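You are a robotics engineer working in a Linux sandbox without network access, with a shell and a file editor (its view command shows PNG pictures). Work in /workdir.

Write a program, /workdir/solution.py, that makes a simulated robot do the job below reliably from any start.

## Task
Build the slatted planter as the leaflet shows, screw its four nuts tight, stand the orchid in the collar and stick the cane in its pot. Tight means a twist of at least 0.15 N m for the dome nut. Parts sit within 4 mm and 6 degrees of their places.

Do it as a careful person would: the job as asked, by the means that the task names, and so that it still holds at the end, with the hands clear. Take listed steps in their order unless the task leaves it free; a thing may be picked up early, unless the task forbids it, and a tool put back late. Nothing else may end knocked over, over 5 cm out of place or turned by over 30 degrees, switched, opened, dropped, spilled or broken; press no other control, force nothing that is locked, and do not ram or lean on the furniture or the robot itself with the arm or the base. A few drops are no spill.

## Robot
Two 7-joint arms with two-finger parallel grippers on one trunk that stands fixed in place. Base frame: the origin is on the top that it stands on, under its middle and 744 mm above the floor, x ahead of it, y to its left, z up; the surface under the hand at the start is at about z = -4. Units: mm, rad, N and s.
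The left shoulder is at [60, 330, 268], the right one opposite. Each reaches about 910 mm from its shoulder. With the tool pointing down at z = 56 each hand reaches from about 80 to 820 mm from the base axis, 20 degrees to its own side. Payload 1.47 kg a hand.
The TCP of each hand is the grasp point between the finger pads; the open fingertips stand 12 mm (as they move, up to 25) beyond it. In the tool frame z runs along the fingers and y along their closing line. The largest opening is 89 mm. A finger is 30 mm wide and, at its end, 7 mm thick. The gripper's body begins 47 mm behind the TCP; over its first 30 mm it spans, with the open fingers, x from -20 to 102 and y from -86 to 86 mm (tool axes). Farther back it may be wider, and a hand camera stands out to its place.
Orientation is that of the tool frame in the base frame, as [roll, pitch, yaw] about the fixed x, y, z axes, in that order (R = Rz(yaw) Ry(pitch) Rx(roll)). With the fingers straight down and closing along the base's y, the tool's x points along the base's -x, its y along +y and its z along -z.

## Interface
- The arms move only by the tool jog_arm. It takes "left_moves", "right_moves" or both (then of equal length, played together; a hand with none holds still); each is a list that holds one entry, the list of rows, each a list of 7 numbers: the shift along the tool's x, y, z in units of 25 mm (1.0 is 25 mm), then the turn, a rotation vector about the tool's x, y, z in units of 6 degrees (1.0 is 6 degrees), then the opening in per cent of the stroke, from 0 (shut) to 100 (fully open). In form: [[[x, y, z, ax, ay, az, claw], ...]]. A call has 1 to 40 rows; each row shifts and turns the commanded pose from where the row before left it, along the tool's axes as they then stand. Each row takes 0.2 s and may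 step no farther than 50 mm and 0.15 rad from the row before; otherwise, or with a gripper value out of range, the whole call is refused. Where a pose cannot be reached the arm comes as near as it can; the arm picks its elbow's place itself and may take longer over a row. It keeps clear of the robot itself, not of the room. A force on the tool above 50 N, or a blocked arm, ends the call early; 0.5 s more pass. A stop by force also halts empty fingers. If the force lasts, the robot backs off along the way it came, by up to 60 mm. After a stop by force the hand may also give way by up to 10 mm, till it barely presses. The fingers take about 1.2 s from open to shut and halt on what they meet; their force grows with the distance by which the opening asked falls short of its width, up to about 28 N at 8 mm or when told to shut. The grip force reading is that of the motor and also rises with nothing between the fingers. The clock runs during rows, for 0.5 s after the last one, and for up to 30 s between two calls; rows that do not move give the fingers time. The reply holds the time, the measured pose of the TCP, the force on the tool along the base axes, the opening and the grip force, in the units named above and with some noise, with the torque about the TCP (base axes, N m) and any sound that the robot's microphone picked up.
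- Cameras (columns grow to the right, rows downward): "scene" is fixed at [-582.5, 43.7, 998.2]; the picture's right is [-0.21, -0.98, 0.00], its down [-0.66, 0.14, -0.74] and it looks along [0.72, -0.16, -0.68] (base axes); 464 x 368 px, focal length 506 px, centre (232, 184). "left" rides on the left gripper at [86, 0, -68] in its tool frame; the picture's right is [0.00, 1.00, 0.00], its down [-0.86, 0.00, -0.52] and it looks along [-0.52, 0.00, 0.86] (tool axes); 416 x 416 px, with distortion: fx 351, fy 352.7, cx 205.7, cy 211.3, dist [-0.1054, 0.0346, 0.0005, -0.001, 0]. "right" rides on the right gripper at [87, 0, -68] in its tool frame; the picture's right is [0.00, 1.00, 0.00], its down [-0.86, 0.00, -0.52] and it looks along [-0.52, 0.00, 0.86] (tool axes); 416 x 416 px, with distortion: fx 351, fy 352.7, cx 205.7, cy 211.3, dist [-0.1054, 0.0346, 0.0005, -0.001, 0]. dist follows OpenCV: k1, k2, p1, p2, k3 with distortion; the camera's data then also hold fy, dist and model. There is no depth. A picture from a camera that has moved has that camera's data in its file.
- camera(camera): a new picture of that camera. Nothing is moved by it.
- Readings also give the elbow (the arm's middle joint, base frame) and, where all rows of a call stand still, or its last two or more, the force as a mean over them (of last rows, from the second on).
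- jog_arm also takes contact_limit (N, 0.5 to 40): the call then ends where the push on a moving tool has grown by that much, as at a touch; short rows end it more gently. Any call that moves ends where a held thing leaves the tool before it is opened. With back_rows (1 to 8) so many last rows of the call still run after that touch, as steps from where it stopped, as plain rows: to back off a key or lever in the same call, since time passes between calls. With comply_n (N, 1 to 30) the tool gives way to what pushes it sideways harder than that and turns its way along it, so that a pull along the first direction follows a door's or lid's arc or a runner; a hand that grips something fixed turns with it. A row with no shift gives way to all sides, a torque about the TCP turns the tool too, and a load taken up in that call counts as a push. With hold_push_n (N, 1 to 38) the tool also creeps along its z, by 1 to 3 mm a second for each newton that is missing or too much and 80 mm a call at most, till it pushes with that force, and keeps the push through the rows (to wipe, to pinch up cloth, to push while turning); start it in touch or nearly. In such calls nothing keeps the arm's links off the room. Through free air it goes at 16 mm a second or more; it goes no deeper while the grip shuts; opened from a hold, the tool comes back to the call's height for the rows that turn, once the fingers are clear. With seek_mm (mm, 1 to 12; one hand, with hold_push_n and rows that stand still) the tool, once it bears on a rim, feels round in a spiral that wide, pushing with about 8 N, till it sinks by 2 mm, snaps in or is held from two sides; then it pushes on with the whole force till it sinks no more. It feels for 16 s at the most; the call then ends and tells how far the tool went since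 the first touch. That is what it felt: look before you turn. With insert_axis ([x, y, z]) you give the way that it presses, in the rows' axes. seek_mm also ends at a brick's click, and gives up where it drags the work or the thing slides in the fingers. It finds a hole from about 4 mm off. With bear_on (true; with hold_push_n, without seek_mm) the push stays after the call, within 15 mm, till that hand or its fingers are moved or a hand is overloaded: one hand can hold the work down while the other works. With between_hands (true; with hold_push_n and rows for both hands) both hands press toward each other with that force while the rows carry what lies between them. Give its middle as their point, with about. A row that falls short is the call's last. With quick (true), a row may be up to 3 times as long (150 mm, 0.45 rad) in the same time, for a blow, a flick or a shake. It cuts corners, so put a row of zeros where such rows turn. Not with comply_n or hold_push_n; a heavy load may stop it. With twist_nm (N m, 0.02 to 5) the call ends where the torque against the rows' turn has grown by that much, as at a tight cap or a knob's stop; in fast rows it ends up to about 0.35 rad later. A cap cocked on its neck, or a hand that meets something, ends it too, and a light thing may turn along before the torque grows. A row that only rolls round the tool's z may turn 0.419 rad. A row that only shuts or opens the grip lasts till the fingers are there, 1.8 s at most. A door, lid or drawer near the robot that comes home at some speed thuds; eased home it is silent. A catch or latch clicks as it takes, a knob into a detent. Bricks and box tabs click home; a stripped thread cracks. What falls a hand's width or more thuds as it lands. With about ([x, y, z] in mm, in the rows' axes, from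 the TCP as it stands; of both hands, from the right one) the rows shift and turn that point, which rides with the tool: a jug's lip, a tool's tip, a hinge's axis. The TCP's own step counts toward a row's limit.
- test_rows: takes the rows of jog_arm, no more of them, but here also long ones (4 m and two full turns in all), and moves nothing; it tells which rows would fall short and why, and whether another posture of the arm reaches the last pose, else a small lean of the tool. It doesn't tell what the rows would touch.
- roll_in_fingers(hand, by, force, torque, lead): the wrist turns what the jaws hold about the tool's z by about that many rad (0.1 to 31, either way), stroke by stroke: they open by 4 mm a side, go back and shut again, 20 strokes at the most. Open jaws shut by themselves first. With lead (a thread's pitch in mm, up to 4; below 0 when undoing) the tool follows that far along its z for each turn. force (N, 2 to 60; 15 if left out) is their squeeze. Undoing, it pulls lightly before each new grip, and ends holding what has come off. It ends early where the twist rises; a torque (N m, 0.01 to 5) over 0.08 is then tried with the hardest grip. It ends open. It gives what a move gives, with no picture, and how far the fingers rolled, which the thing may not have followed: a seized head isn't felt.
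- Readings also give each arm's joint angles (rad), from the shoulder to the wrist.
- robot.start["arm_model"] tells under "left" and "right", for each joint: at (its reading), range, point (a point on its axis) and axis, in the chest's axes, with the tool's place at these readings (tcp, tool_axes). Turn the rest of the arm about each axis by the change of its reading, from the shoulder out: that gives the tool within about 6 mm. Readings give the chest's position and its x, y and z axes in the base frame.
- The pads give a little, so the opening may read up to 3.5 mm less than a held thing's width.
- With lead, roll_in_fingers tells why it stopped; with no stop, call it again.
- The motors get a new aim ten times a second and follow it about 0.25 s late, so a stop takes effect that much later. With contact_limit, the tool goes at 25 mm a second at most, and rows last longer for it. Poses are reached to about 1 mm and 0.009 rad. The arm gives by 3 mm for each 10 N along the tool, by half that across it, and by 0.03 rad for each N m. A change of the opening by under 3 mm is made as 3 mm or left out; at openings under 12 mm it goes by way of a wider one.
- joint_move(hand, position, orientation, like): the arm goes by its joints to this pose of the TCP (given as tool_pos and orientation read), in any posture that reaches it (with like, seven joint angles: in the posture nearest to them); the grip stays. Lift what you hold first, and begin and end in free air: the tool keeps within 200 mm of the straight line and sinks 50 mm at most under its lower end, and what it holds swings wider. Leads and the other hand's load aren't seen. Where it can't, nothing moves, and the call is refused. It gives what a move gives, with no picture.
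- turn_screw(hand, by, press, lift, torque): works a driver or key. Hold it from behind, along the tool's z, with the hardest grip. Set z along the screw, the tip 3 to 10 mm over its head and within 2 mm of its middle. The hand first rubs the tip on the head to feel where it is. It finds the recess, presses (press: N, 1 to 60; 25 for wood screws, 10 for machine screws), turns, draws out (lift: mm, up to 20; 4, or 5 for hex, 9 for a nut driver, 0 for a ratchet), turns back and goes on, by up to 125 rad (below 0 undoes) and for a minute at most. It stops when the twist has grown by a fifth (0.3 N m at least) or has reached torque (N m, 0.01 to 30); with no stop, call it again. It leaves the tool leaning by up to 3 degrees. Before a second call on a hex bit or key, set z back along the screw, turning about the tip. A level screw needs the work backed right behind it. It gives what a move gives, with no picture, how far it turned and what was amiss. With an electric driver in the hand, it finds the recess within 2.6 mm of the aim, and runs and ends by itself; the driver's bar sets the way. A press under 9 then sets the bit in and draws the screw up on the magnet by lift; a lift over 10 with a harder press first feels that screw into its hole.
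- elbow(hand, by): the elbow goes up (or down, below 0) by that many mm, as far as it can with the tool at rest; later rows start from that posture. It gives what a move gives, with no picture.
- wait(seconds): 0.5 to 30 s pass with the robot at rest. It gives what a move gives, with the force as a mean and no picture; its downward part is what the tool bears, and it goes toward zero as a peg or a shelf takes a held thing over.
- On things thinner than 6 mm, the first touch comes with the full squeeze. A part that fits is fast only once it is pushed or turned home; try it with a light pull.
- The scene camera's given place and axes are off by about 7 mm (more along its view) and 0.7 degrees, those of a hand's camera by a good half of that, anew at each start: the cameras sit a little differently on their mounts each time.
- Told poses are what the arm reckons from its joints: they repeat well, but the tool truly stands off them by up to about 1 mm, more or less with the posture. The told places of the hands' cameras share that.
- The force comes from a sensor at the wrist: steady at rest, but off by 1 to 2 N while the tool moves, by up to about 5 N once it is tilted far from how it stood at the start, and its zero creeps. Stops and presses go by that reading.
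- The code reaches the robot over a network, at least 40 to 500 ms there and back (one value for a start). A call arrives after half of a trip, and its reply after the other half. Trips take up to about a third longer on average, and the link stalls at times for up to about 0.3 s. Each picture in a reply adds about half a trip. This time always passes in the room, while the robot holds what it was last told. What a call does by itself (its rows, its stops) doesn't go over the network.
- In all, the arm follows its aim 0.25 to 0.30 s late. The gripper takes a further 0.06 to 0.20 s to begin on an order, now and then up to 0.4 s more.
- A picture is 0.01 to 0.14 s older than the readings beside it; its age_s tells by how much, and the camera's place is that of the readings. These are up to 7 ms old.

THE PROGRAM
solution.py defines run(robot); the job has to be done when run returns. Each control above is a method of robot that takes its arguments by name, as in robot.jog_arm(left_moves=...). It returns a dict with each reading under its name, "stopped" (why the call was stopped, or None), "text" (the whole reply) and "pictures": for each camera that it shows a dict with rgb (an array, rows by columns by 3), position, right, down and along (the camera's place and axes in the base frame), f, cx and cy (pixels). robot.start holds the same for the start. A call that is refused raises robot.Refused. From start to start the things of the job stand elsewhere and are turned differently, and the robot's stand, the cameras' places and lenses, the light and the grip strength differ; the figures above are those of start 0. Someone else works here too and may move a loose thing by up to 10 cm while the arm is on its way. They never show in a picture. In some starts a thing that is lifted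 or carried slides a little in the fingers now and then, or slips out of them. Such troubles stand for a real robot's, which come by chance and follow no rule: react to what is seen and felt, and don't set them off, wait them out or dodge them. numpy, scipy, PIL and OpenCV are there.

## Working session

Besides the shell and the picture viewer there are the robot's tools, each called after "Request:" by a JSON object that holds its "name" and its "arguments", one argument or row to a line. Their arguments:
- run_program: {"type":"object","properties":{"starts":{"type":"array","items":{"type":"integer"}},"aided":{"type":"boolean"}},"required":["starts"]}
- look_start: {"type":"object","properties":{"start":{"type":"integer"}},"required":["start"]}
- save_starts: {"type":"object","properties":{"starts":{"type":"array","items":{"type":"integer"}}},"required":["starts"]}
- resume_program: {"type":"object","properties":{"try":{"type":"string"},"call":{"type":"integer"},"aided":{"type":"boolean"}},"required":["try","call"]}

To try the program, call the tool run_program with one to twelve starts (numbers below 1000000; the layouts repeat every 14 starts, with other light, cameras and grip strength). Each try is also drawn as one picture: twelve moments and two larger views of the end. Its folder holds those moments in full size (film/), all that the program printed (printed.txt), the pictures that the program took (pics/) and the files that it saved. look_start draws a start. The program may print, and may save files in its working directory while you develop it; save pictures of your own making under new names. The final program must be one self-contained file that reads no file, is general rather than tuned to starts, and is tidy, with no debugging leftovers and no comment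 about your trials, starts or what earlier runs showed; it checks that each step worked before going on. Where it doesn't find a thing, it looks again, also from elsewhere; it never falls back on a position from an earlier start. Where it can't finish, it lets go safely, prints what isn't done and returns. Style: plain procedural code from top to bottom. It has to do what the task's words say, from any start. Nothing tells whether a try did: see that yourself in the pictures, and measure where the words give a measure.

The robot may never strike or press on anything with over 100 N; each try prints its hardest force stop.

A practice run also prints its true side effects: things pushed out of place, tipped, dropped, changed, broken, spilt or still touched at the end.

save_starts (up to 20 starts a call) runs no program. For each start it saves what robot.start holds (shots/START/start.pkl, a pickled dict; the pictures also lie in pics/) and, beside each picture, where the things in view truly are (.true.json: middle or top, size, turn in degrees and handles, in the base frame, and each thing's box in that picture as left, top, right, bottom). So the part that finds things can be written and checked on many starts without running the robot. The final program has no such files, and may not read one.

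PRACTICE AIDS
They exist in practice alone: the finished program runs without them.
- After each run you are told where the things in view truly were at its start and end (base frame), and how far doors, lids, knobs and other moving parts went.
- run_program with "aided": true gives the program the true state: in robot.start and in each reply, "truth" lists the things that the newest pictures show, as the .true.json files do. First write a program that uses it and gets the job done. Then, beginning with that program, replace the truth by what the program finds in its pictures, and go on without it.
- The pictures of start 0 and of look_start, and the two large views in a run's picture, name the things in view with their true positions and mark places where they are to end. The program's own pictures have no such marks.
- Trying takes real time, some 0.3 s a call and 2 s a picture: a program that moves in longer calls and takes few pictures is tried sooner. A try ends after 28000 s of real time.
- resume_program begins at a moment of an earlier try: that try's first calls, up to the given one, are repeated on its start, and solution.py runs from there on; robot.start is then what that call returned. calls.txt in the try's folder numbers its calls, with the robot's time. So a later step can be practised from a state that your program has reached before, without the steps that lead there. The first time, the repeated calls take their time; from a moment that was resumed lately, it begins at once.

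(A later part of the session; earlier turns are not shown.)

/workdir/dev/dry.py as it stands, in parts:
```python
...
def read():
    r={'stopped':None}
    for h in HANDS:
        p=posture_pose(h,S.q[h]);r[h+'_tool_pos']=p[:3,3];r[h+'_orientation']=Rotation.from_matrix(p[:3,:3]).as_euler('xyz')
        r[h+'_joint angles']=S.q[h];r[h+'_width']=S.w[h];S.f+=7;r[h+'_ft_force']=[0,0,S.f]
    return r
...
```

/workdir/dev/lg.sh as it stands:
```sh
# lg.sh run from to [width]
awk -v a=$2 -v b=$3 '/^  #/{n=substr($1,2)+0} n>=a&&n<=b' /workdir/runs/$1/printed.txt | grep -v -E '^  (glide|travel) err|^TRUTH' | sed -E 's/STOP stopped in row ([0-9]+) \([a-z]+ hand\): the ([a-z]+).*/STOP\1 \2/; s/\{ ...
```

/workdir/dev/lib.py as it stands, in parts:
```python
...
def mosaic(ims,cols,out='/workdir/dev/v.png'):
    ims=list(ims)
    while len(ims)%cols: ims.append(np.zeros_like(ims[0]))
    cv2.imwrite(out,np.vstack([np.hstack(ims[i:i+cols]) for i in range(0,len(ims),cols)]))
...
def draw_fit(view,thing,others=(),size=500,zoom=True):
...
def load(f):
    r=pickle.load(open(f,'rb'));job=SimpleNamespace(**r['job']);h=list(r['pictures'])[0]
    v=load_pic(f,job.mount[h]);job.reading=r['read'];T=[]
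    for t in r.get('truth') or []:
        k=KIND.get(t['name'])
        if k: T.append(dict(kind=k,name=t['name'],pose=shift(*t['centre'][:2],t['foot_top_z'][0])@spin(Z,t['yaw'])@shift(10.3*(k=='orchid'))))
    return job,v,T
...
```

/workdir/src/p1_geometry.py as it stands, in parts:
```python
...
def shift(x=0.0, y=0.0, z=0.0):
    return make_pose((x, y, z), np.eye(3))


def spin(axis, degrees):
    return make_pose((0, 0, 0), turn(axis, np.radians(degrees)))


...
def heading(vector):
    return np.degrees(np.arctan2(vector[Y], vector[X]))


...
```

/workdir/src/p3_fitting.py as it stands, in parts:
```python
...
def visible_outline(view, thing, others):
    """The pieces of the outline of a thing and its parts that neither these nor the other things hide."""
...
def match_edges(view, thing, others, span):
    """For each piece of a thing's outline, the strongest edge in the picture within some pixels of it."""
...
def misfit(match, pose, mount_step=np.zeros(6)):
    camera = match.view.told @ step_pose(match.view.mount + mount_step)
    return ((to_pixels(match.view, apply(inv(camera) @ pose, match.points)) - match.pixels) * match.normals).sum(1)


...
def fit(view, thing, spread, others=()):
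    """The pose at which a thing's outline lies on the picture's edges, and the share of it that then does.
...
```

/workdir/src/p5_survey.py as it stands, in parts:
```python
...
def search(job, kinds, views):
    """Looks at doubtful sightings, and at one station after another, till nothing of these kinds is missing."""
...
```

```bash
cd /workdir && grep -n "def gauge" src/p7_job.py && grep -E "Trouble|^STEP|NEWPOS planter" runs/021_start36/printed.txt | cut -c1-120; bash dev/lg.sh 020_start31 214 262 | sed -E 's/ M \[[^]]*\] q7 [-0-9.]+//' | cut -c1-170
```

```text
54:def gauge(job, seat, mouth):
STEP 11 a nut call 286 real 490s
Trouble with a nut: the arm fell short
STEP 11 a nut call 412 real 1799s
  NEWPOS planter frame [471.0, -48.0, 43.0] 156.0 0 [148.0, 148.0, 105.0]
Trouble with a nut: the arm fell short
STEP 11 a nut call 497 real 2196s
Trouble with a nut: the arm fell short
STEP 11 a nut call 582 real 2615s
Trouble with a nut: the arm fell short
 #214 pic
 fit frame (429.7 -151.9 -6.2 h175.5 t0.2) d[ 0.11 0.37 -0.31 -0.15 -0.14 -0.05] share 0.92
 fit slat (434.3 -96.5 61.7 h175.6 t0.3) d[-0.2 0.43 -0.12 -0.15 -0.21 0.18] share 1.00
STEP 8 a slat of layer 4 call 214 real 656s
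 best_hold 4.34 right (187.0 -405.0 -7.2 h171.0 t0.0) pick 3.76 grasp (-21.5 0.0 32.5 h180.0 t30.0)
 #215 joint l [525.5 432.2 338.4] F [-0.1, -0.7, -0.1] w 31.9 0.1 
 #216 joint l [145. 647.1 429.6] F [-0.2, -1.3, -0.6] w 31.9 0.0 
 #217 jog_a r [ 146.3 -649.1 429.7] F [0.3, -0.2, -0.1] w 60.0 0.1 
 #218 joint r [ 251.1 -415. 99.2] F [0.4, -0.2, -0.5] w 60.0 0.1 
 #219 pic
 fit slat (184.1 -403.5 -7.5 h169.0 t0.0) d[ 3.13 -0.98 -0.38 -0. 0. -2.04] share 0.98
 #220 jog_a r [ 250.1 -415.1 99.2] F [0.6, -0.4, -0.3] w 31.9 0.1 
 #221 jog_a r [ 219.6 -410.3 50.6] F [0.8, -0.3, -0.2] w 31.9 0.1 
 #222 jog_a r [ 205. -407. 24.9] F [0.5, -0.3, -0.3] w 31.9 0.0 CL5 
 #223 jog_a r [ 205.1 -407.7 25.2] F [0.6, -0.4, -0.5] w 18.0 27.8 
 #224 jog_a r [ 204.9 -407.9 69.8] F [0.0, -1.3, -2.5] w 18.0 28.3 
 #225 pic
 fit slat (186.1 -404.4 33.2 h170.1 t5.8) d[-2.13 0.07 -3.76 0.01 5.55 0.88] share 0.79
 fit slat (186.1 -404.4 33.2 h170.1 t5.7) d[-2.18 0.06 -3.75 0.01 5.41 0.89] share 0.79
 fit slat (185.0 -404.2 33.9 h170.0 t10.6) d[-0.98 0.13 -3.02 0.01 10.28 0.77] share 1.00
 REFUSED joint_move {'hand': 'right', 'position': array([ 451.67, -210.04, 280. ]), 'orientation': array([-3.14, -0.7 , 3.05]), 'like': array([-0.32, 
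 #226 joint r [ 372.6 -290.7 193.5] F [0.7, -0.2, -0.6] w 18.0 28.4 
 #227 joint r [ 452.3 -209.9 279.9] F [0.8, -0.1, -0.7] w 18.0 27.6 
 #228 joint r [ 451.6 -210.3 157.6] F [0.3, -0.1, -0.8] w 18.0 27.6 
 #229 pic
 fit slat (424.2 -208.0 125.2 h175.3 t0.5) d[ 0.99 0.02 -0.77 -0.01 0.43 -0.09] share 1.00
 fit frame (429.5 -150.3 -6.6 h175.0 t0.0) d[ 0.3 -1.59 -0.45 -0.03 0.01 -0.49] share 0.82
 #230 jog_a r [ 451.7 -208.3 133.6] F [0.6, -0.3, -0.7] w 18.0 28.4 
 #231 jog_a r [ 451.9 -208.8 117.4] F [1.1, -0.6, 2.0] w 18.0 27.6 CL3 
 #232 jog_a r [ 452. -208.9 112.5] F [0.5, -0.2, 0.1] w 18.0 27.9 CL4 STOP4 force
 #233 jog_a r [ 451.9 -208.8 112.6] F [0.5, -0.4, 0.3] w 18.0 28.1 CL3 STOP3 force
 #234 jog_a r [ 451. -208.5 149.4] F [0.7, 0.0, -0.6] w 18.0 27.8 
 #235 pic
 fit slat (423.6 -205.6 120.1 h174.7 t4.6) d[-0.1 -0.19 2.88 -0. -4.83 -0.25] share 1.00
 fit frame (429.4 -150.0 -7.1 h174.8 t0.1) d[ 0.18 -0.19 -0.49 -0.07 0.04 -0.18] share 0.86
 #236 jog_a r [ 448.4 -208.3 131.7] F [0.7, -0.4, -0.9] w 18.0 27.7 
 #237 jog_a r [ 449.3 -208.4 116.7] F [0.7, -0.2, -0.5] w 18.0 28.1 CL3 STOP15 force
 #238 jog_a r [ 448.9 -208.3 120. ] F [0.8, -0.3, -0.4] w 18.0 27.7 
 #239 jog_a r [ 448.8 -208.1 117.2] F [0.9, -0.5, 1.7] w 18.0 27.3 CL3 
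 #240 jog_a r [ 449.1 -208.1 112.7] F [0.2, 0.0, 0.4] w 18.0 27.3 CL4 STOP3 force
 #241 jog_a r [ 449.1 -208.1 112.7] F [0.3, 0.0, 0.0] w 18.0 28.2 CL3 STOP3 force
 #242 jog_a r [ 449.2 -207.6 149.3] F [0.7, -0.2, -4.5] w 18.0 28.0 
 NEWPOS planter frame [429.0, -156.0, 72.0] 175.0 7 [148.0, 148.0, 105.0]
 NEWPOS dark slat [484.0, -163.0, 53.0] 85.0 7 [148.0, 18.0, 14.0]
 NEWPOS dark slat [373.0, -150.0, 80.0] 85.0 7 [148.0, 18.0, 14.0]
 NEWPOS pale slat [424.0, -212.0, 73.0] 175.0 7 [148.0, 18.0, 14.0]
 NEWPOS pale slat [434.0, -101.0, 59.0] -5.0 7 [148.0, 18.0, 14.0]
 NEWPOS dark slat [373.0, -153.0, 52.0] -95.0 7 [148.0, 18.0, 14.0]
 NEWPOS pale slat [434.0, -98.0, 87.0] 175.0 7 [148.0, 18.0, 14.0]
 NEWPOS dark slat [485.0, -160.0, 80.0] -95.0 7 [148.0, 18.0, 14.0]
 #243 pic
 fit slat (424.1 -204.7 119.3 h175.0 t4.7) d[ 0.38 -0.47 1.61 0.01 -5.08 0.15] share 0.95
 fit frame (428.2 -154.6 -7.4 h174.7 t0.0) d[ 0.78 4.6 -0.27 -0.04 -0. -0.11] share 0.38
 sightings frame
 sightings frame
 #244 pic
 fit frame (428.4 -155.8 -6.0 h175.8 t0.0) d[ 0.48 5.77 1.09 -0.05 -0. 1.02] share 0.25
 sightings frame 0.36(419,-140,174)
 fit frame (420.9 -144.9 -6.1 h173.3 t0.0) d[-2.03 4.69 1.07 0.01 0. -0.68] share 0.24
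 sightings frame 0.36(419,-140,174)
 fit frame (420.9 -144.9 -6.1 h173.3 t0.0) d[-2.03 4.69 1.07 0.01 0. -0.68] share 0.24
 #245 joint r [ 591.3 -149.5 273.7] F [0.3, 0.1, -4.0] w 19.2 27.8 
 NEWPOS planter frame [563.0, -181.0, 181.0] 7.0 39 [148.0, 148.0, 105.0]
 NEWPOS dark slat [505.0, -180.0, 194.0] -97.0 39 [148.0, 18.0, 14.0]
 NEWPOS dark slat [615.0, -178.0, 158.0] -97.0 39 [148.0, 18.0, 14.0]
 NEWPOS pale slat [566.0, -128.0, 196.0] 7.0 39 [148.0, 18.0, 14.0]
 NEWPOS pale slat [554.0, -231.0, 155.0] -173.0 39 [148.0, 18.0, 14.0]
 NEWPOS dark slat [601.0, -168.0, 136.0] 83.0 39 [148.0, 18.0, 14.0]
 NEWPOS pale slat [568.0, -242.0, 177.0] 7.0 39 [148.0, 18.0, 14.0]
 NEWPOS dark slat [520.0, -190.0, 215.0] 83.0 39 [148.0, 18.0, 14.0]
 #246 pic
 fit frame (429.4 -142.7 -6.9 h176.7 t0.0) d[ 0.65 -7.32 0.23 -0.01 -0. 1.91] share 0.27
 sightings frame
 sightings frame 0.40(421,-267,18) 0.38(494,-220,177) 0.37(326,-210,114) 0.36(399,-140,174)
 fit frame (424.7 -274.1 -7.1 h-155.6 t0.0) d[-0.7 7.1 0.03 -0.02 0. 6.37] share 0.23
 fit frame (493.3 -235.1 -7.5 h176.3 t0.0) d[ 0.23 15.12 -0.36 -0.01 0. -0.74] share 0.21
 fit frame (335.6 -205.3 -7.7 h117.9 t0.0) d[ 0.78 -9.93 -0.49 0. 0. 3.88] share 0.24
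 #247 joint r [347.7 -9.9 273.7] F [0.4, -0.2, -3.4] w 19.2 27.6 
 NEWPOS planter frame [389.0, -18.0, 180.0] 126.0 37 [148.0, 148.0, 105.0]
 NEWPOS dark slat [417.0, -69.0, 192.0] 24.0 37 [148.0, 18.0, 14.0]
 NEWPOS dark slat [360.0, 27.0, 159.0] 24.0 37 [148.0, 18.0, 14.0]
 NEWPOS pale slat [341.0, -42.0, 195.0] 126.0 37 [148.0, 18.0, 14.0]
 NEWPOS pale slat [437.0, 1.0, 156.0] -54.0 37 [148.0, 18.0, 14.0]
 NEWPOS dark slat [359.0, 11.0, 137.0] -156.0 37 [148.0, 18.0, 14.0]
 NEWPOS pale slat [439.0, 17.0, 178.0] 126.0 37 [148.0, 18.0, 14.0]
 NEWPOS dark slat [418.0, -52.0, 214.0] -156.0 37 [148.0, 18.0, 14.0]
 #248 pic
 fit frame (432.2 -142.8 -7.7 h177.6 t0.0) d[-2.21 -7.44 -0.55 -0. 0. 2.85] share 0.23
 sightings frame 0.37(439,-137,63)
 fit frame (440.4 -134.4 -6.5 h-111.8 t0.0) d[-3.3 -0.49 0.68 0.03 -0. 5.17] share 0.28
 sightings frame 0.42(466,-30,132) 0.40(386,-112,36) 0.36(466,-187,72)
 fit frame (468.0 -33.7 -7.8 h134.1 t0.0) d[-3.48 1.58 -0.6 0. 0.01 2.15] share 0.24
 fit frame (391.9 -110.3 -8.2 h-147.7 t0.0) d[-5.42 1.11 -1.04 0.01 -0.01 -3.69] share 0.22
 fit frame (470.7 -177.7 -6.5 h-111.9 t0.0) d[-10.55 0.63 0.65 0.01 0. -3.87] share 0.26
 #249 joint r [ 348.5 -289.9 273.4] F [0.3, 0.0, -3.7] w 19.2 28.3 
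 NEWPOS planter frame [334.0, -251.0, 179.0] -115.0 37 [148.0, 148.0, 105.0]
 NEWPOS dark slat [364.0, -202.0, 190.0] 144.0 37 [148.0, 18.0, 14.0]
 NEWPOS dark slat [309.0, -298.0, 158.0] 144.0 37 [148.0, 18.0, 14.0]
 NEWPOS pale slat [378.0, -281.0, 193.0] -115.0 37 [148.0, 18.0, 14.0]
 NEWPOS pale slat [294.0, -219.0, 154.0] 65.0 37 [148.0, 18.0, 14.0]
 NEWPOS dark slat [324.0, -292.0, 136.0] -36.0 37 [148.0, 18.0, 14.0]
 NEWPOS pale slat [279.0, -226.0, 177.0] -115.0 37 [148.0, 18.0, 14.0]
 NEWPOS dark slat [349.0, -209.0, 212.0] -36.0 37 [148.0, 18.0, 14.0]
 #250 pic
 fit frame (415.9 -154.8 -7.2 h170.3 t0.0) d[12.94 5.96 -0.11 -0.01 0.04 -4.5 ] share 0.22
 sightings frame 0.39(419,-170,147)
 fit frame (423.0 -173.1 -6.7 h147.3 t0.0) d[-4.73 0.55 0.45 0. -0. 0.32] share 0.24
 sightings frame 0.44(309,-170,69) 0.43(421,-40,165) 0.42(389,-220,150) 0.38(441,-147,59)
 fit frame (305.2 -167.2 -7.3 h-108.3 t0.0) d[-1.11 -4.92 -0.15 0.01 -0.02 2.69] share 0.24
 fit frame (415.9 -50.0 -7.9 h166.6 t0.0) d[ 3.21 11.13 -0.78 -0.01 0. 1.6 ] share 0.19
 fit frame (382.5 -219.3 -5.9 h145.2 t0.0) d[ 6.27 2.81 1.24 -0.02 -0.01 -4.82] share 0.21
Trouble with a slat of layer 4: the frame is not where it was seen
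 #251 joint r [415.4 143.8 70.1] F [0.5, -0.2, -0.5] w 18.5 28.0 
 NEWPOS planter frame [512.0, -10.0, 54.0] 51.0 8 [148.0, 148.0, 105.0]
 NEWPOS dark slat [476.0, -55.0, 42.0] -39.0 8 [148.0, 18.0, 14.0]
 NEWPOS dark slat [548.0, 35.0, 54.0] -39.0 8 [148.0, 18.0, 14.0]
 NEWPOS pale slat [469.0, 25.0, 48.0] 51.0 8 [148.0, 18.0, 14.0]
 NEWPOS pale slat [555.0, -45.0, 48.0] -129.0 8 [148.0, 18.0, 14.0]
 NEWPOS dark slat [546.0, 31.0, 26.0] 141.0 8 [148.0, 18.0, 14.0]
 NEWPOS pale slat [557.0, -42.0, 76.0] 51.0 8 [148.0, 18.0, 14.0]
 NEWPOS dark slat [478.0, -51.0, 70.0] 141.0 8 [148.0, 18.0, 14.0]
 #252 jog_a r [415.5 143. 30.8] F [0.3, 0.2, 0.4] w 18.0 27.4 CL4 
 #253 jog_a r [415.5 142.9 30.3] F [0.3, -0.2, 0.2] w 18.0 27.9 CL3 STOP3 force
 #254 jog_a r [415.5 142.9 30.3] F [0.2, -0.1, -0.5] w 31.9 0.0 
 NEWPOS pale slat [398.0, 160.0, 0.0] -46.0 0 [148.0, 18.0, 14.0]
 #255 jog_a r [445.9 112.2 103.4] F [0.4, -0.2, -0.7] w 31.9 0.0 
 #256 joint r [ 542.1 -414.3 291. ] F [0.3, 0.0, -0.1] w 31.9 0.1 
 #257 joint r [ 145.9 -648.7 429.9] F [0.5, -0.1, -0.1] w 31.9 0.1 
 #258 jog_a l [145.2 648.8 429.7] F [0.0, -0.5, -0.1] w 88.8 0.1 
 #259 joint l [510.9 432.5 383.6] F [-0.1, -0.5, 0.0] w 88.8 0.1 
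 #260 joint l [463.8 -90.1 294.6] F [-0.6, -0.7, -0.1] w 88.8 0.0 
 #261 pic
 #262 joint l [233.5 -90.8 294. ] F [-0.1, -0.7, 0.3] w 88.8 0.1 
```

```bash
cd /workdir/dev && cat > t42.py <<'E'
import re,glob,sys,numpy as np
for d in sorted(glob.glob(f'/workdir/runs/{sys.argv[1]}_start*')):
    T=open(d+'/printed.txt').read().split('\nSTEP ')
    out=[]
    for s in T:
        if 'a slat' not in s[:20]: continue
        L=[l for l in s.splitlines() if 'err [' not in l and 'NEWPOS' not in l]
        k=[i for i,l in enumerate(L) if l.startswith('  fit frame') and L[i-1].startswith('  fit slat')]
        if not k: continue
        g=re.findall(r'grasp \((\S+) \S+ \S+ h\S+ t(\S+)\)',s)[-1]
        M=[l for l in L[k[0]:] if 'jog_a' in l]
        c=[i for i,l in enumerate(M) if 'contact_limit' in l]
        if not c: out.append('-');continue
        F=lambda l:np.array(eval(re.search(r' F (\[[^]]*\])',l)[1]))
        dF=F(M[c[0]])-F(M[c[0]-1])
        ds=[np.array(re.search(r' d\[([^]]*)\]',l)[1].split(),float) for i,l in enumerate(L[:k[0]]) if l.startswith('  fit slat') and not L[i+1].startswith('  fit slat')][-2:]
        out.append('%d:%.1f/%.1f'%(len(c),np.hypot(*dF[:2]),dF[2])+(' L%d'%float(g[1]) if float(g[1])>1 else '')+''.join(' !%s'%np.round(x,1) for x in ds if abs(x[0])>3 or abs(x[4])>1.5 or abs(x[5])>.6))
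    print(d[-2:],' | '.join(out))
E
python3 t42.py 020; python3 t42.py 015; cd ..;  bash dev/lg.sh 020_start37 255 290 | sed -E 's/ M \[[^]]*\] q7 [-0-9.]+//' | cut -c1-150
```

```text
26 3:0.1/0.1 | 4:0.1/0.6 | 3:0.1/0.2 | 3:0.1/0.0 | 3:0.1/-0.4 | 3:0.2/0.1 | 3:0.3/0.0 L30 | 3:0.1/0.3 L15 | 3:0.3/-0.2 | 3:0.1/-0.1 L15
27 3:0.2/0.3 | 3:0.3/0.2 ![-0.   0.2 -2.2 -0.   1.5  0.2] | 4:0.6/0.2 | 3:0.4/-0.1 | 4:0.3/1.2 | 3:0.3/-0.2 | 4:0.4/-0.3 L15 | 3:0.4/-0.3 L30 | 3:0.4/-0.1 | 4:0.4/0.1
28 
29 3:0.5/0.2 | 3:0.6/0.0 | 4:0.1/0.6 | 3:0.3/0.0 | 4:0.1/0.0 | 3:0.2/-0.1 | 3:0.1/-0.1 | 5:0.3/-0.1 L15 | 3:0.2/-0.2 | 3:0.2/0.2 L15
31 4:0.1/0.0 | 3:0.3/-0.1 | 7:0.3/0.6 | 3:0.4/-0.1 | 3:0.2/0.1 ![ 0.1 -0.8 -0.1  0.  -0.2  0.8] | 3:0.1/0.0 | 5:0.1/0.9 L15 | 9:0.6/2.7 L30 ![-1.   0.1 -3.   0.  10.3  0.8] | 2:0.1/0.2
32 3:0.1/-0.3 | 3:0.3/0.0 | 5:0.1/0.3 | 4:0.3/0.5 | 4:0.6/0.6 | 3:0.6/-0.2 | 4:0.2/0.6 | 6:0.6/2.8 L30 | 3:0.4/0.0 L30 | 10:0.1/0.6 L15
34 
35 4:0.3/0.7 | 3:0.4/0.2 | 3:0.1/0.0 | 5:0.2/0.7 | 3:0.2/0.0 | 10:0.6/0.8 L15 | 7:0.1/-0.5 L15 | 4:0.1/0.4 L15 | 3:0.4/-0.1 L15 | 7:0.4/0.2 L15 ![-1.3 -0.7  0.7 -0.   9.9  0.2]
36 3:0.2/-0.1 | 3:0.2/0.0 | 3:0.2/0.1 | 3:0.3/0.2 | 3:0.0/0.0 | 3:0.3/0.0 | 9:0.1/0.6 | 4:0.2/-0.1 L15 | 4:0.1/0.5 | 3:0.1/-0.3 L15
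37 3:0.2/-0.4 | 4:0.4/0.6 | 3:0.1/0.4 | 3:0.3/0.4 L15 | 3:0.2/0.1 | 3:0.4/0.0 | 7:0.2/-0.3 L15 | 4:0.2/0.4 | 4:0.4/1.2 L15 | 2:0.6/0.1 L15 | 3:0.2/-0.2
38 
39 3:0.1/0.0 | 3:0.2/0.0 | 3:0.3/-0.2 | 3:0.2/0.1 L15 | 3:0.2/0.0 | 3:0.2/-0.1 | 8:0.3/-0.1 | 3:0.2/0.2 L30 | 3:0.2/0.1 | 6:0.6/1.0 L15
14 7:0.0/0.4 | 3:0.4/0.1 ![ 0.3 -0.5 -0.   0.   0.   0.6] | 3:0.3/0.2 | 3:0.1/0.0 | 4:0.9/0.1 ![ 3.1  0.8  0.   0.   0.  -0. ] | 3:0.4/-0.2 ![-1.6  0.2 -0.3  0.   0.  -1.3] | 3:0.2/0.1 ![-1.   1.4 -0.2  0.   0.   0.9] | 3:0.1/-0.1 L30 | 4:0.5/0.6 | 3:0.2/0.2 L15 ![ 1.3  0.8 -0.  -0.   0.  -1.6]
15 3:0.4/-0.7 ![-2.4 -0.1 -0.  -0.   0.   2.1] ![-0.   2.3  0.5 -0.4 -0.1  1.4] | 4:0.3/1.0 ![-2.2  0.1 -0.  -0.  -0.  -1.2] | 3:0.5/-0.4 ![ 4.4 -4.1  0.3  0.   0.  -0.1] ![ 0.3 -0.9 -2.2  0.  -1.6  0.4] | 7:0.1/0.7 ![ 0.1  2.2 -0.3 -0.1  0.6  0.9] | 3:0.1/-0.1 ![-2.   0.2  0.  -0.   0.   1.8] ![ 0.4  2.3  1.1 -0.2 -0.5  0.9] | 8:0.4/0.5 ![-4.4 -1.7 -0.4  0.  -0.  -0.2] ![ 0.5 -2.4  2.7  0.1 -2.   0.8] | 3:0.1/-0.2 L15 ![-1.3 -4.2  0.2  0.   0.  -0.7]
16 3:0.0/0.1 ![ 2.  -1.  -0.3  0.  -0.   1.4] | 3:0.3/-0.1 L15 | 3:0.4/0.5 ![ 3.8  0.4 -0.  -0.  -0.  -0.9] | 3:0.2/-0.2 ![ 1.  -0.3 -0.8 -0.   0.  -1. ] | 3:0.3/0.2 | 3:0.4/-0.1 ![ 0.4 -1.4 -0.4  0.  -0.  -1.1] | 4:0.1/0.5 ![ 3.3  1.2 -0.5  0.   0.  -0.6] | 5:0.5/1.4 ![ 1.  -2.5 -0.7  0.  -0.  -1.5] | 4:0.4/-0.1 ![-0.3  1.7 -0.4 -0.  -0.   1.2] | 3:0.5/-0.1 L45
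17 3:0.3/0.0 | 3:0.2/0.1 ![ 0.   0.1 -0.3  0.  -0.   1. ] | 4:0.4/0.6 ![-2.   1.1 -0.5  0.  -0.   1.5] | 5:0.1/0.5 ![ 0.  -0.4 -0.2 -0.   0.   0.8] | 3:0.1/0.0 ![-0.9  0.7 -0.4 -0.   0.  -1.5] | 3:0.3/0.1 ![ 1.6  0.3 -0.9  0.   0.   0.9] | 5:0.4/0.8 ![ 2.1  0.6 -0.6 -0.   0.  -1.2] | 3:0.3/-0.3 | 3:0.9/0.0 ![-0.4  0.7 -0.7 -0.  -0.  -0.9] | 3:0.3/0.0
18 3:0.3/0.1 | 3:0.2/0.0 ![-2.6  1.4 -1.3 -0.  -0.   1. ] | 3:0.2/0.0 | 4:0.4/0.0 ![ 0.7  4.1 -1.7 -0.   0.  -1.7] | 4:0.4/0.9 | 9:0.6/0.5 ![-3.8 -1.8 -1.3  0.   0.   1. ] | 4:0.5/1.0 | 3:0.4/0.3 L45 ![ 3.1 -0.9 -0.7 -0.   0.   0.4] | 3:0.1/0.0 L15 ![-0.3 -1.7 -0.8  0.  -0.  -1.2]
19 4:0.3/1.1 ![-1.2  0.3 -0.5  0.   0.   1.8] | 4:0.2/0.1 | 4:0.4/1.1 ![ 1.4 -2.7 -0.4 -0.   0.   0.6] | 5:0.2/0.1 | 3:0.2/0.6 ![-3.4  0.8 -0.6 -0.   0.  -1. ] | 4:0.3/-0.3 | 3:0.6/0.3 ![ 1.4 -0.4 -0.  -0.  -0.   0.9] | 3:0.5/-0.2 | 3:0.4/0.2 L15 | 3:0.3/0.1
20 
21 3:0.3/-0.1 ![ 0.5  1.7 -0.6 -0.  -0.  -0.9] | 4:0.4/0.6 ![-2.2  0.7 -0.3  0.  -0.   1.4] | 3:0.1/0.4 ![ 2.1 -2.4 -0.   0.  -0.  -0.9] | 3:0.4/-0.3 L15 | 4:0.2/0.7 | 3:0.2/-0.1 | 5:0.4/-0.3 L15 ![ 0.2  0.9 -0.1 -0.  -0.   0.8]
22 3:0.4/0.1 ![-0.6  1.1 -0.5 -0.   0.  -0.9] | 3:0.9/0.0 ![ 1.9 -0.3 -0.1 -0.   0.  -1.4] | 3:0.2/0.2 | 5:0.2/1.0 ![ 1.9 -1.2 -0.1  0.   0.   0.9] | 3:0.5/0.0 ![-3.6 -0.4 -0.2 -0.   0.   1.2] | 3:0.1/0.0 ![-2.6 -0.6 -0.2  0.   0.  -1. ] | 3:0.7/0.0 ![ 2.4 -0.  -0.6 -0.   0.  -1. ]
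23 3:0.1/-0.2 ![-0.3  0.1 -0.2 -0.   0.   0.7] | 4:0.6/0.6 ![-1.3 -1.2  0.   0.   0.  -1.5] | 4:0.1/-0.2 ![-2.1  0.7 -0.3 -0.   0.   1.4] | 3:0.0/0.0 ![ 0.6 -0.3 -0.   0.  -0.  -0.9] | 3:0.0/-0.6 | 3:0.1/0.0 ![ 1.8  0.3  0.1 -0.  -0.  -1.1] | 4:0.1/0.6 L15 | 4:0.1/0.1 | 3:0.1/-0.3 ![ 0.8 -0.6 -0.1 -0.  -0.   1.2] | 12:0.4/0.9 L15 ![-5.6 -0.1 -0.3 -0.  -0.  -0.9]
24 3:0.1/0.1 ![ 2.6 -0.2 -0.8 -0.  -0.  -0.8] | 4:0.5/0.6 ![-1.8  1.9 -0.4 -0.  -0.   1. ] | 3:0.4/-0.1 | 5:0.1/0.1 | 3:0.2/-0.3 | 3:0.2/0.5 | 3:0.1/-0.3 ![-1.   2.9  0.  -0.  -0.  -0.6]
25 3:0.4/-0.1 ![-0.1  0.3 -0.5 -0.  -0.  -1.2] | 3:0.2/-0.3 ![ 2.  -2.5 -1.3  0.   0.   1.5] | 3:0.0/-0.2 ![ 2.1  1.6 -0.4 -0.   0.  -1. ] | 4:0.1/0.7 | 3:0.6/-0.1 ![-0.5  0.4 -0.2 -0.   0.   1.4] | 4:0.6/0.0 | 3:0.0/0.2
 #255 pic
 fit frame (415.1 -92.8 -3.3 h177.2 t0.0) d[-0.06 0.02 -0.46 0.03 0.01 -0.23] share 0.82
 fit slat (359.1 -89.6 77.9 h87.1 t0.2) d[ 0.45 0.05 -0.74 -0.05 0.14 -0.07] share 0.96
STEP 10 a slat of layer 5 call 255 real 781s
 best_hold 1.94 right (238.0 273.0 -3.6 h156.0 t0.0) pick 1.81 grasp (2.5 0.0 31.1 h0.0 t15.0)
 #256 jog_a r [359.2 -69.9 191.8] F [0.1, -0.4, 0.3] w 59.9 0.0 
 #257 joint r [255.7 265.1 110.1] F [-0.3, -0.1, -0.2] w 59.9 0.1 
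 #258 pic
 fit slat (239.5 270.8 -3.9 h155.1 t0.0) d[-2.27 1.38 -0.28 -0. -0.02 -0.88] share 1.00
 #259 jog_a r [255.6 265.1 109.9] F [-0.2, 0.1, 0.1] w 32.0 0.1 
 #260 jog_a r [244.7 268.8 56.5] F [-0.2, 0.5, 0.1] w 32.0 0.1 
 #261 jog_a r [237.1 272.2 27.4] F [-0.1, 0.5, 0.0] w 32.0 0.0 CL5 
 #262 jog_a r [237.2 272.1 27.6] F [0.1, 0.3, 0.6] w 18.0 27.8 
 #263 jog_a r [237.6 271.4 71.7] F [0.0, 0.6, -0.5] w 18.0 28.0 
 #264 pic
 fit slat (239.9 270.4 40.6 h155.1 t0.2) d[ 0.15 -0.22 0.41 0. -0.17 -0.01] share 0.99
 #265 joint r [356.8 60.5 199.9] F [-0.5, 0.0, 0.0] w 18.0 28.1 
 #266 joint r [471.3 -98.2 160.2] F [-0.1, 0.7, -0.2] w 18.0 28.1 
 #267 pic
 fit slat (471.6 -95.2 128.9 h-93.0 t0.3) d[-0.58 0.24 -0.22 0.01 0.05 0.06] share 0.95
 fit frame (421.3 -93.2 -3.6 h176.4 t0.0) d[-6.23 0.15 -0.31 0.04 -0.01 -0.82] share 0.51
 sightings frame
 sightings frame
 #268 pic
 fit frame (424.3 -95.6 -3.6 h173.2 t0.0) d[-9.36 2.37 -0.24 -0. -0.01 -3.94] share 0.28
 sightings frame 0.45(422,-92,177)
 fit frame (415.1 -92.2 -3.3 h177.4 t0.0) d[ 7.52 -0.16 0.32 0.01 0.04 0.37] share 0.46
 sightings frame 0.45(422,-92,177)
 fit frame (415.1 -92.2 -3.3 h177.4 t0.0) d[ 7.52 -0.16 0.32 0.01 0.04 0.37] share 0.46
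 #269 joint r [541.9 -84.1 268. ] F [0.1, 0.1, -0.4] w 18.0 27.9 
 #270 joint r [577.1 -92.6 276.9] F [0.0, 0.1, -0.1] w 18.0 28.4 
 #271 pic
 fit frame (415.5 -92.8 -2.9 h177.1 t0.0) d[-0.41 -0. 0.4 -0.03 0. -0.1 ] share 0.60
 sightings frame 0.59(427,-92,177)
 fit frame (415.6 -92.8 -2.9 h177.1 t0.0) d[12.03 0.65 0.69 -0.03 0.01 0.08] share 0.60
 sightings frame 0.59(427,-92,177)
 fit frame (415.6 -92.8 -2.9 h177.1 t0.0) d[12.03 0.65 0.69 -0.03 0.01 0.08] share 0.60
 #272 joint r [542.3 -84.8 266.6] F [-1.0, 0.0, -0.3] w 18.0 27.8 
 #273 joint r [471. -98.3 160.7] F [-0.6, 0.1, 0.1] w 18.0 28.2 
 #274 pic
 fit slat (471.0 -95.5 129.1 h-92.8 t0.4) d[ 0.15 -0.23 -0.29 0.03 -0.05 -0.27] share 0.96
 fit frame (421.3 -93.1 -3.4 h177.1 t0.0) d[-5.8 -0.05 -0.48 0.03 0.01 0.01] share 0.56
 sightings frame
 sightings frame
 #275 pic
 fit frame (418.3 -93.0 -3.7 h177.2 t0.0) d[-2.82 0.01 -0.73 0.03 0.03 0.16] share 0.40
 sightings frame 0.45(423,-92,177)
 fit frame (424.6 -94.9 -3.9 h175.1 t0.0) d[-1.71 2.01 -0.32 -0.02 -0.03 -1.93] share 0.33
 sightings frame 0.45(423,-92,177)
 fit frame (424.6 -94.9 -3.9 h175.1 t0.0) d[-1.71 2.01 -0.32 -0.02 -0.03 -1.93] share 0.33
 #276 joint r [542.7 -85.3 268. ] F [-0.2, 0.5, 0.0] w 18.0 27.9 
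 #277 joint r [577.9 -93.1 278.2] F [0.0, 0.3, 0.3] w 18.0 28.2 
 #278 pic
 fit frame (415.2 -92.8 -3.0 h177.1 t0.0) d[ 0.35 0.02 -0.08 -0.02 0. 0.01] share 0.59
 sightings frame 0.60(425,-92,177)
 fit frame (415.2 -92.8 -3.0 h177.1 t0.0) d[10.32 0.54 0.57 -0.02 0.01 0.09] share 0.59
 sightings frame 0.60(425,-92,177)
 fit frame (415.2 -92.8 -3.0 h177.1 t0.0) d[10.32 0.54 0.57 -0.02 0.01 0.09] share 0.59
 #279 joint r [387.9 -45.7 323.3] F [-0.2, 0.2, -0.3] w 18.0 27.7 
 #280 pic
 fit frame (415.1 -92.8 -3.5 h177.3 t0.0) d[ 0.41 0.02 -0.52 0.02 0.02 0.24] share 0.50
 sightings frame 0.48(415,-92,177)
 fit frame (415.1 -92.8 -3.7 h177.3 t0.0) d[ 0.39 0.04 -0.08 0.02 0.02 0.3 ] share 0.50
 sightings frame 0.48(415,-92,177)
 fit frame (415.1 -92.8 -3.7 h177.3 t0.0) d[ 0.39 0.04 -0.08 0.02 0.02 0.3 ] share 0.50
 #281 joint r [ 334.7 -232.9 278.3] F [-0.3, -0.2, -0.1] w 18.0 27.7 
 #282 pic
 fit frame (414.7 -93.3 -3.6 h177.1 t0.1) d[ 0.75 0.49 -0.65 -0.04 -0.04 0.04] share 0.54
 sightings frame 0.47(413,-95,177)
 fit frame (414.8 -93.2 -3.7 h177.1 t0.1) d[-1.64 -2.21 -0.12 -0.04 -0.04 0.13] share 0.54
 sightings frame 0.47(413,-95,177) 0.36(380,-187,66)
 fit frame (414.8 -93.2 -3.7 h177.1 t0.1) d[-1.64 -2.21 -0.12 -0.04 -0.04 0.13] share 0.54
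 fit frame (373.7 -187.8 -3.0 h-116.7 t0.0) d[ 2.81 -6.25 0.61 0.01 -0.01 -2.71] share 0.22
Trouble with a slat of layer 5: the frame is not where it was seen
 #283 joint r [322.7 160.3 73. ] F [-0.3, 0.3, -0.3] w 18.0 27.5 
 #284 jog_a r [323.6 159.9 33.4] F [-0.1, -0.3, -0.2] w 18.0 27.4 CL4 
 #285 jog_a r [323.6 160.5 27.7] F [0.1, 0.1, 1.0] w 18.0 28.0 CL3 STOP7 force
 #286 jog_a r [323.3 160. 27.6] F [0.2, 0.4, 0.6] w 32.0 0.1 
 NEWPOS dark slat [320.0, 160.0, 4.0] -180.0 0 [148.0, 18.0, 14.0]
 #287 jog_a r [301.4 159.8 110. ] F [-0.2, 0.0, 0.1] w 32.0 0.0 
 #288 joint r [ 531. -391.6 291.3] F [-0.6, 0.2, 0.2] w 32.0 0.0 
 #289 joint r [ 145.7 -647.9 430. ] F [-0.8, -0.3, 0.1] w 32.0 0.1 
 #290 jog_a l [145.7 649.3 429.9] F [-0.5, -0.2, -0.3] w 88.7 0.1 
```

```bash
cd /workdir/dev && cat > t43.py <<'E'
from lib import *
ims=[]
for s,n in [(37,267),(37,271),(37,280)]:
    job,v,T=load(f'/workdir/runs/020_start{s}/v{n:04d}.pkl')
    fr=dict(job.frame,pose=shift(415.2,-92.8,-3.3)@spin(Z,177.2))
    p,sh=fit(v,fr,(.5,.5,.5,.1,.1,.2));fr['pose']=p
    m=match_edges(v,fr,[],2);print(n,sh,len(m.weights),len(visible_outline(v,fr,[])),np.percentile(m.weights,[10,30,50,70]),np.mean(abs(misfit(m,p))<1.2))
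    ims.append(draw_fit(v,fr,size=600))
mosaic(ims,3)
E
python3 t43.py
```

```text
267 0.4852011582959226 390 663 [0.05 0.17 0.41 1.  ] 0.8358974358974359
271 0.6038430315901353 630 740 [0.06 0.21 1.   1.  ] 0.8936507936507937
280 0.49653540193569035 658 720 [0.04 0.17 0.44 1.  ] 0.8495440729483282
```

View /workdir/dev/v.png

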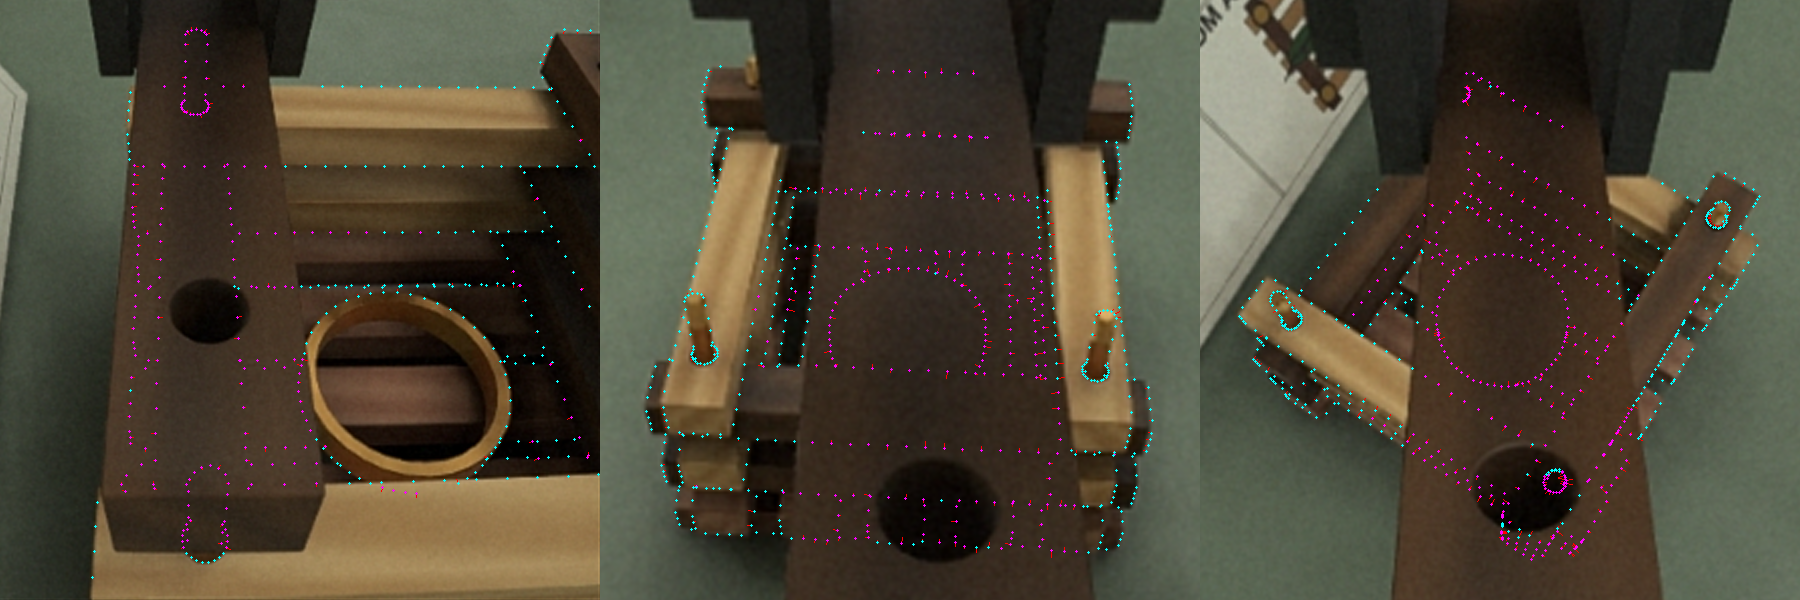

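```bash
cd /workdir && bash dev/lg.sh 020_start38 0 216 190 | grep -v -E "fit (leaflet|frame)|sightings frame|pic$" | sed -E 's/ F \[.*q7 [-0-9.]+//' | awk '/joint|jog_a/{n=substr($1,2)+0; if(n<205) next}1' | uniq | cut -c1-190 | awk 'NR<12 || NR%4==0 || /#|STEP|best|Trou|fit/' | head -60; python3 - <<'E'
import pickle,sys
sys.path.insert(0,'dev')
from lib import *
st,n=pickle.load(open('runs/020_start38/state01.pkl','rb'))
print([(t['kind'],*t['pose'][:2,3].round().astype(int).tolist(),int(heading(t['pose'][:3,0]))) for t in st['things']])
E
```

```text
STEP 0 finding the parts call 0 real 0s
 sightings leaflet 0.50(530,-192,0)
 NEWPOS dome nut [212.0, -93.0, 8.0] 157.0 0 [23.0, 23.0, 18.0]
 sightings leaflet 0.38(530,-192,3)
 sightings holder 0.68(338,-516,72)
 sightings orchid 0.50(470,-560,90)
 sightings leaflet
 calibrate left [-0.19 3.45 -5.35] [ 0.16 0.43 -0.12] frame (328.0 -190.7 0.3 h175.8 t0.0)
 calibrate right [-2.56 4.24 3.25] [-0.43 -0.07 -0.2 ] frame (328.5 -190.9 -0.8 h175.7 t0.0)
 sightings leaflet
 sightings holder 0.80(334,-516,78) 0.36(386,-372,42) 0.35(198,-340,29)
 sightings orchid 0.73(474,-560,90)
 sightings leaflet
STEP 1 a slat of layer 1 call 205 real 798s
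 best_hold 2.71 left (310.0 -300.0 -0.8 h177.0 t0.0) pick 1.54 grasp (9.0 0.0 27.8 h0.0 t0.0)
 #206 jog_a l [314.7 700.8 300.5] w 60.0 0.0 
 #207 joint l [632.8 249.4 259.8] w 60.0 0.1 
 #208 joint l [ 300.3 -299.8 162.3] w 60.0 0.1 
 #209 joint l [ 301.5 -299.3 112.9] w 60.0 0.1 
 fit slat (309.2 -300.7 -1.2 h176.9 t0.0) d[ 0.75 0.72 -0.4 0. 0. -0.06] share 1.00
 #211 jog_a l [ 300.9 -298.9 111.8] w 31.9 0.1 
 #212 jog_a l [ 299.8 -300.1 56.2] w 31.9 0.0 
 #213 jog_a l [ 300. -300.4 26.9] w 31.9 0.1 CL5 
 #214 jog_a l [ 299.9 -300.2 26.6] w 18.1 28.5 
 #215 jog_a l [ 299.7 -300. 71.6] w 18.1 27.8 
 fit slat (309.8 -300.9 45.4 h176.8 t0.0) d[-0.83 0.36 1.61 0. 0.11 -0.16] share 1.00
Trouble with a slat of layer 1: there is no room to set the slat down
Trouble with clearing the hands: there is no room to set the slat down
Not done: a slat of layer 1, a slat of layer 1, a slat of layer 2, a slat of layer 2, a slat of layer 3, a slat of layer 3, a slat of layer 4, a slat of layer 4, a slat of layer 5, a slat of
[('frame', 328, -191, 175), ('cane', 334, -516, 0), ('holder', 334, -516, 78), ('orchid', 474, -560, -86), ('slat', 349, -369, 177), ('slat', 487, -183, 90), ('slat', 313, -624, 3), ('slat', 385, 84, 168), ('slat', 481, 246, 96), ('slat', 211, 99, 48), ('slat', 310, -300, 177), ('slat', 346, -51, 174), ('slat', 178, -372, 63), ('slat', 280, 267, 9), ('nut', 451, -297, 0), ('nut', 211, -93, 0), ('nut', 487, -72, 0), ('nut', 589, 60, 0)]
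```

```bash
cd /workdir && bash dev/lg.sh 020_start32 664 722 150 | sed -E 's/ M \[[^]]*\] q7 [-0-9.]+//' | grep -v "joint" ; grep TRUTH runs/020_start32/printed.txt | tail -2 | grep -o "('orchid[^)]*)\|(' frame[^)]*)"
```

```text
 #664 pic
 fit frame (547.2 -58.8 -1.0 h112.0 t0.0) d[ 1.45 -0.64 -0.1 -0.02 0. 0.05] share 0.83
 fit nut (474.3 -27.8 95.4 h82.0 t0.1) d[ 0.09 0.07 0.37 -0.06 -0.03 0. ] share 0.96
STEP 15 the orchid call 664 real 6075s
 best_hold none
 best_hold 4.72 left (855.2 327.5 -0.2 h42.0 t0.0) pick 4.21 grasp (-14.6 8.4 49.7 h150.0 t65.0)
 best_hold 1.11 left (360.0 0.0 -0.9 h-90.0 t0.0) pick 0.88 grasp (1.6 -0.0 110.4 h180.0 t20.0)
 best_hold none
 best_hold none
 best_hold none
 best_hold none
 best_hold none
 best_hold 4.95 left (855.2 327.5 -0.2 h42.0 t0.0) pick 4.21 grasp (-14.6 8.4 49.7 h150.0 t65.0)
 best_hold 8.56 left (855.2 327.5 -0.2 h42.0 t0.0) pick 6.67 grasp (-18.7 3.3 59.0 h170.0 t85.0)
 best_hold none
 best_hold none
 best_hold 5.07 left (855.2 327.5 -0.2 h42.0 t0.0) pick 4.21 grasp (-14.6 8.4 49.7 h150.0 t65.0)
 best_hold 4.78 left (855.2 327.5 -0.2 h42.0 t0.0) pick 4.21 grasp (-14.6 8.4 49.7 h150.0 t65.0)
 best_hold none
 best_hold none
 best_hold none
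 #666 jog_a l [474.6 -27.8 207.6] F [0.6, 0.0, -1.7] w 63.7 0.0 
 #669 pic
 fit orchid (851.4 326.4 -0.2 h42.0 t0.1) d[-3.55 1.72 0.02 0.02 -0.06 -0. ] share 0.86
 #670 jog_a l [759.2 309.9 85.7] F [0.7, -0.4, -1.5] w 63.7 0.1 
 #671 jog_a l [833.9 323.1 50.1] F [0.9, -0.4, -1.6] w 63.7 0.1 CL5 
 #672 jog_a l [833.8 323.1 50.3] F [0.6, -0.5, -1.4] w 48.1 26.7 
 #673 jog_a l [834.1 323.6 95.5] F [0.8, -0.4, -2.8] w 48.1 27.1 
 #674 pic
 fit orchid (851.5 326.5 45.3 h40.0 t0.4) d[-0.5 -0.28 0.3 0.3 -0.23 0. ] share 0.82
 #679 jog_a l [369.2 15.2 54. ] F [0.3, 1.5, -2.9] w 48.1 26.7 CL4 
 #680 jog_a l [369.1 14.9 50.2] F [0.1, 1.3, -1.7] w 48.1 26.6 CL3 STOP7 force
 #681 jog_a l [369.1 14.9 50.1] F [0.2, 1.3, -1.9] w 62.9 0.1 
 NEWPOS potted orchid [360.0, 9.0, 103.0] -89.0 0 [146.0, 55.0, 206.0]
 #682 jog_a l [407.7 81.4 86.5] F [0.7, 1.1, -2.1] w 62.9 0.1 
 best_hold 1.89 left (360.0 0.0 -0.9 h-90.0 t0.0) pick 1.66 grasp (1.6 -0.0 110.4 h180.0 t20.0)
 #683 jog_a l [407.4 81.8 86.3] F [0.4, 1.0, -2.1] w 66.8 0.2 
 #687 pic
 fit orchid (360.1 -0.4 -0.0 h-90.0 t0.0) d[ 0.38 0.15 0.88 0. 0.04 -0. ] share 0.83
 #688 jog_a l [359.8 -31. 190.8] F [0.3, 0.2, -1.6] w 66.8 0.0 
 #689 jog_a l [360.4 -1.9 111.5] F [0.9, 0.5, -1.6] w 66.8 0.1 CL5 
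 #690 jog_a l [360.4 -2.1 111.8] F [0.9, 0.3, -1.4] w 54.9 27.7 
 #691 jog_a l [360.3 -2.6 156.2] F [0.8, 0.6, -2.7] w 54.9 27.5 
 #692 pic
 fit orchid (360.1 0.1 43.8 h-90.0 t0.5) d[-1.21 -0.14 -0.55 -0.01 0.55 0. ] share 0.78
 #695 pic
 fit orchid (547.5 -58.7 137.8 h112.2 t0.6) d[ 0.85 0.55 -0.25 0.15 -0.11 0. ] share 0.73
 fit frame (548.0 -57.6 -0.6 h112.0 t0.1) d[ 0.77 -1.12 0.36 0.07 -0.02 -0.02] share 0.89
 #696 jog_a l [547.5 -56.4 253. ] F [-0.1, 0.3, -2.5] w 54.9 27.2 
 #697 jog_a l [547.3 -56.8 168. ] F [-0.1, 0.7, -2.8] w 54.9 27.2 
 #698 jog_a l [547.6 -56.9 152.5] F [-0.3, 0.3, -2.6] w 54.9 27.9 
 #699 jog_a l [547.1 -56.9 143. ] F [-0.2, 0.3, -2.5] w 54.9 27.1 CL3 
 #700 jog_a l [547.8 -56.3 138.3] F [0.0, 0.2, -1.7] w 54.9 27.0 CL3 STOP6 force
 #701 jog_a l [547.9 -56.3 138.3] F [0.1, 0.2, -1.9] w 67.1 0.1 
 NEWPOS potted orchid [552.0, -66.0, 129.0] 115.0 0 [146.0, 55.0, 206.0]
 #702 jog_a l [536.8 -29.8 218.4] F [-0.2, 0.3, -2.0] w 67.1 0.1 
 #703 pic
 fit frame (547.9 -57.6 -0.8 h112.0 t0.1) d[ 0.02 0.05 -0.24 0.09 -0.03 -0.03] share 0.80
 fit orchid (548.5 -56.7 25.9 h112.0 t0.4) d[ 0.7 -0.88 0.78 0.01 0.42 -0. ] share 0.88
STEP 16 the cane call 703 real 6155s
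 best_hold 2.20 left (874.0 200.0 2.1 h0.0 t0.0) pick 1.74 grasp (-19.5 0.0 137.6 h180.0 t30.0)
 #704 jog_a l [536.8 -30.1 218.6] F [0.0, 0.1, -1.7] w 60.1 0.0 
 #707 pic
 fit holder (872.6 198.6 -0.4 h26.4 t0.0) d[-1.88 -0.53 0.53 0. -0. -3.61] share 0.97
 fit cane (872.7 198.6 2.6 h-0.0 t2.5) d[ 0.03 -0.03 -0.03 -2.35 0.74 0. ] share 0.93
 #708 jog_a l [811.7 199.9 213.2] F [0.3, -0.3, -1.4] w 29.1 0.1 
 #709 jog_a l [839.9 205.9 166.6] F [-0.1, -0.5, -1.8] w 29.1 0.2 
 #710 jog_a l [855.2 204.3 141. ] F [0.5, -0.2, -1.6] w 29.1 0.0 CL5 
 #711 jog_a l [855.1 204.3 140.5] F [0.5, -0.2, -1.5] w 14.0 28.3 
 #712 jog_a l [855.6 206.9 195.7] F [0.2, -0.4, -1.6] w 14.0 27.4 
 #713 pic
 fit cane (875.2 200.2 57.5 h0.0 t2.7) d[ 2.08 -1.01 -0.32 -0.37 -0.96 0. ] share 0.96
 #715 pic
 fit cane (553.1 -57.9 246.0 h-37.7 t0.9) d[ 2.07 2.57 0.02 0.55 2.01 -0. ] share 0.56
 fit cane (565.3 -74.3 248.1 h-37.6 t4.4) d[21.84 -2.97 1.73 -3.22 -1.48 0. ] share 0.67
 fit frame (547.5 -57.8 0.7 h112.1 t0.0) d[-0.01 0.48 1.51 -0.02 0.01 0.12] share 0.80
 #718 pic
 fit cane (547.5 -52.7 247.4 h-67.9 t0.4) d[-3.6 1.05 -0.04 -0.4 0.06 0. ] share 0.66
 fit cane (531.2 -52.4 247.0 h-67.8 t4.0) d[-10.07 -13.89 -0.35 2.42 3.12 0. ] share 0.63
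 fit frame (547.4 -57.4 1.7 h112.1 t0.0) d[ 0.45 -0.11 1. 0. 0.01 0.03] share 0.81
 #719 jog_a l [529.6 -27.5 386.3] F [0.0, 0.2, -1.5] w 14.0 28.5 
 #720 jog_a l [529.1 -27.7 281.6] F [0.0, 0.0, -1.8] w 14.0 28.0 
 #721 pic
 fit cane (546.9 -59.7 144.1 h-67.9 t1.9) d[ 2.6 -2.2 0.21 0.91 1.56 -0. ] share 0.71
 fit frame (547.2 -58.0 1.1 h112.1 t0.0) d[-0.55 0.44 -0.52 -0.03 -0. -0.01] share 0.81
 #722 jog_a l [530.8 -20.1 263.5] F [0.4, 0.0, -1.6] w 14.0 28.1 
(' frame', [547.0, -58.0, 52.0], 112.0, 0)
('orchid', [844.0, 321.0, 103.0], 41.0, 0)
(' frame', [547.0, -58.0, 52.0], 112.0, 0)
('orchid', [552.0, -66.0, 129.0], 115.0, 0)
```

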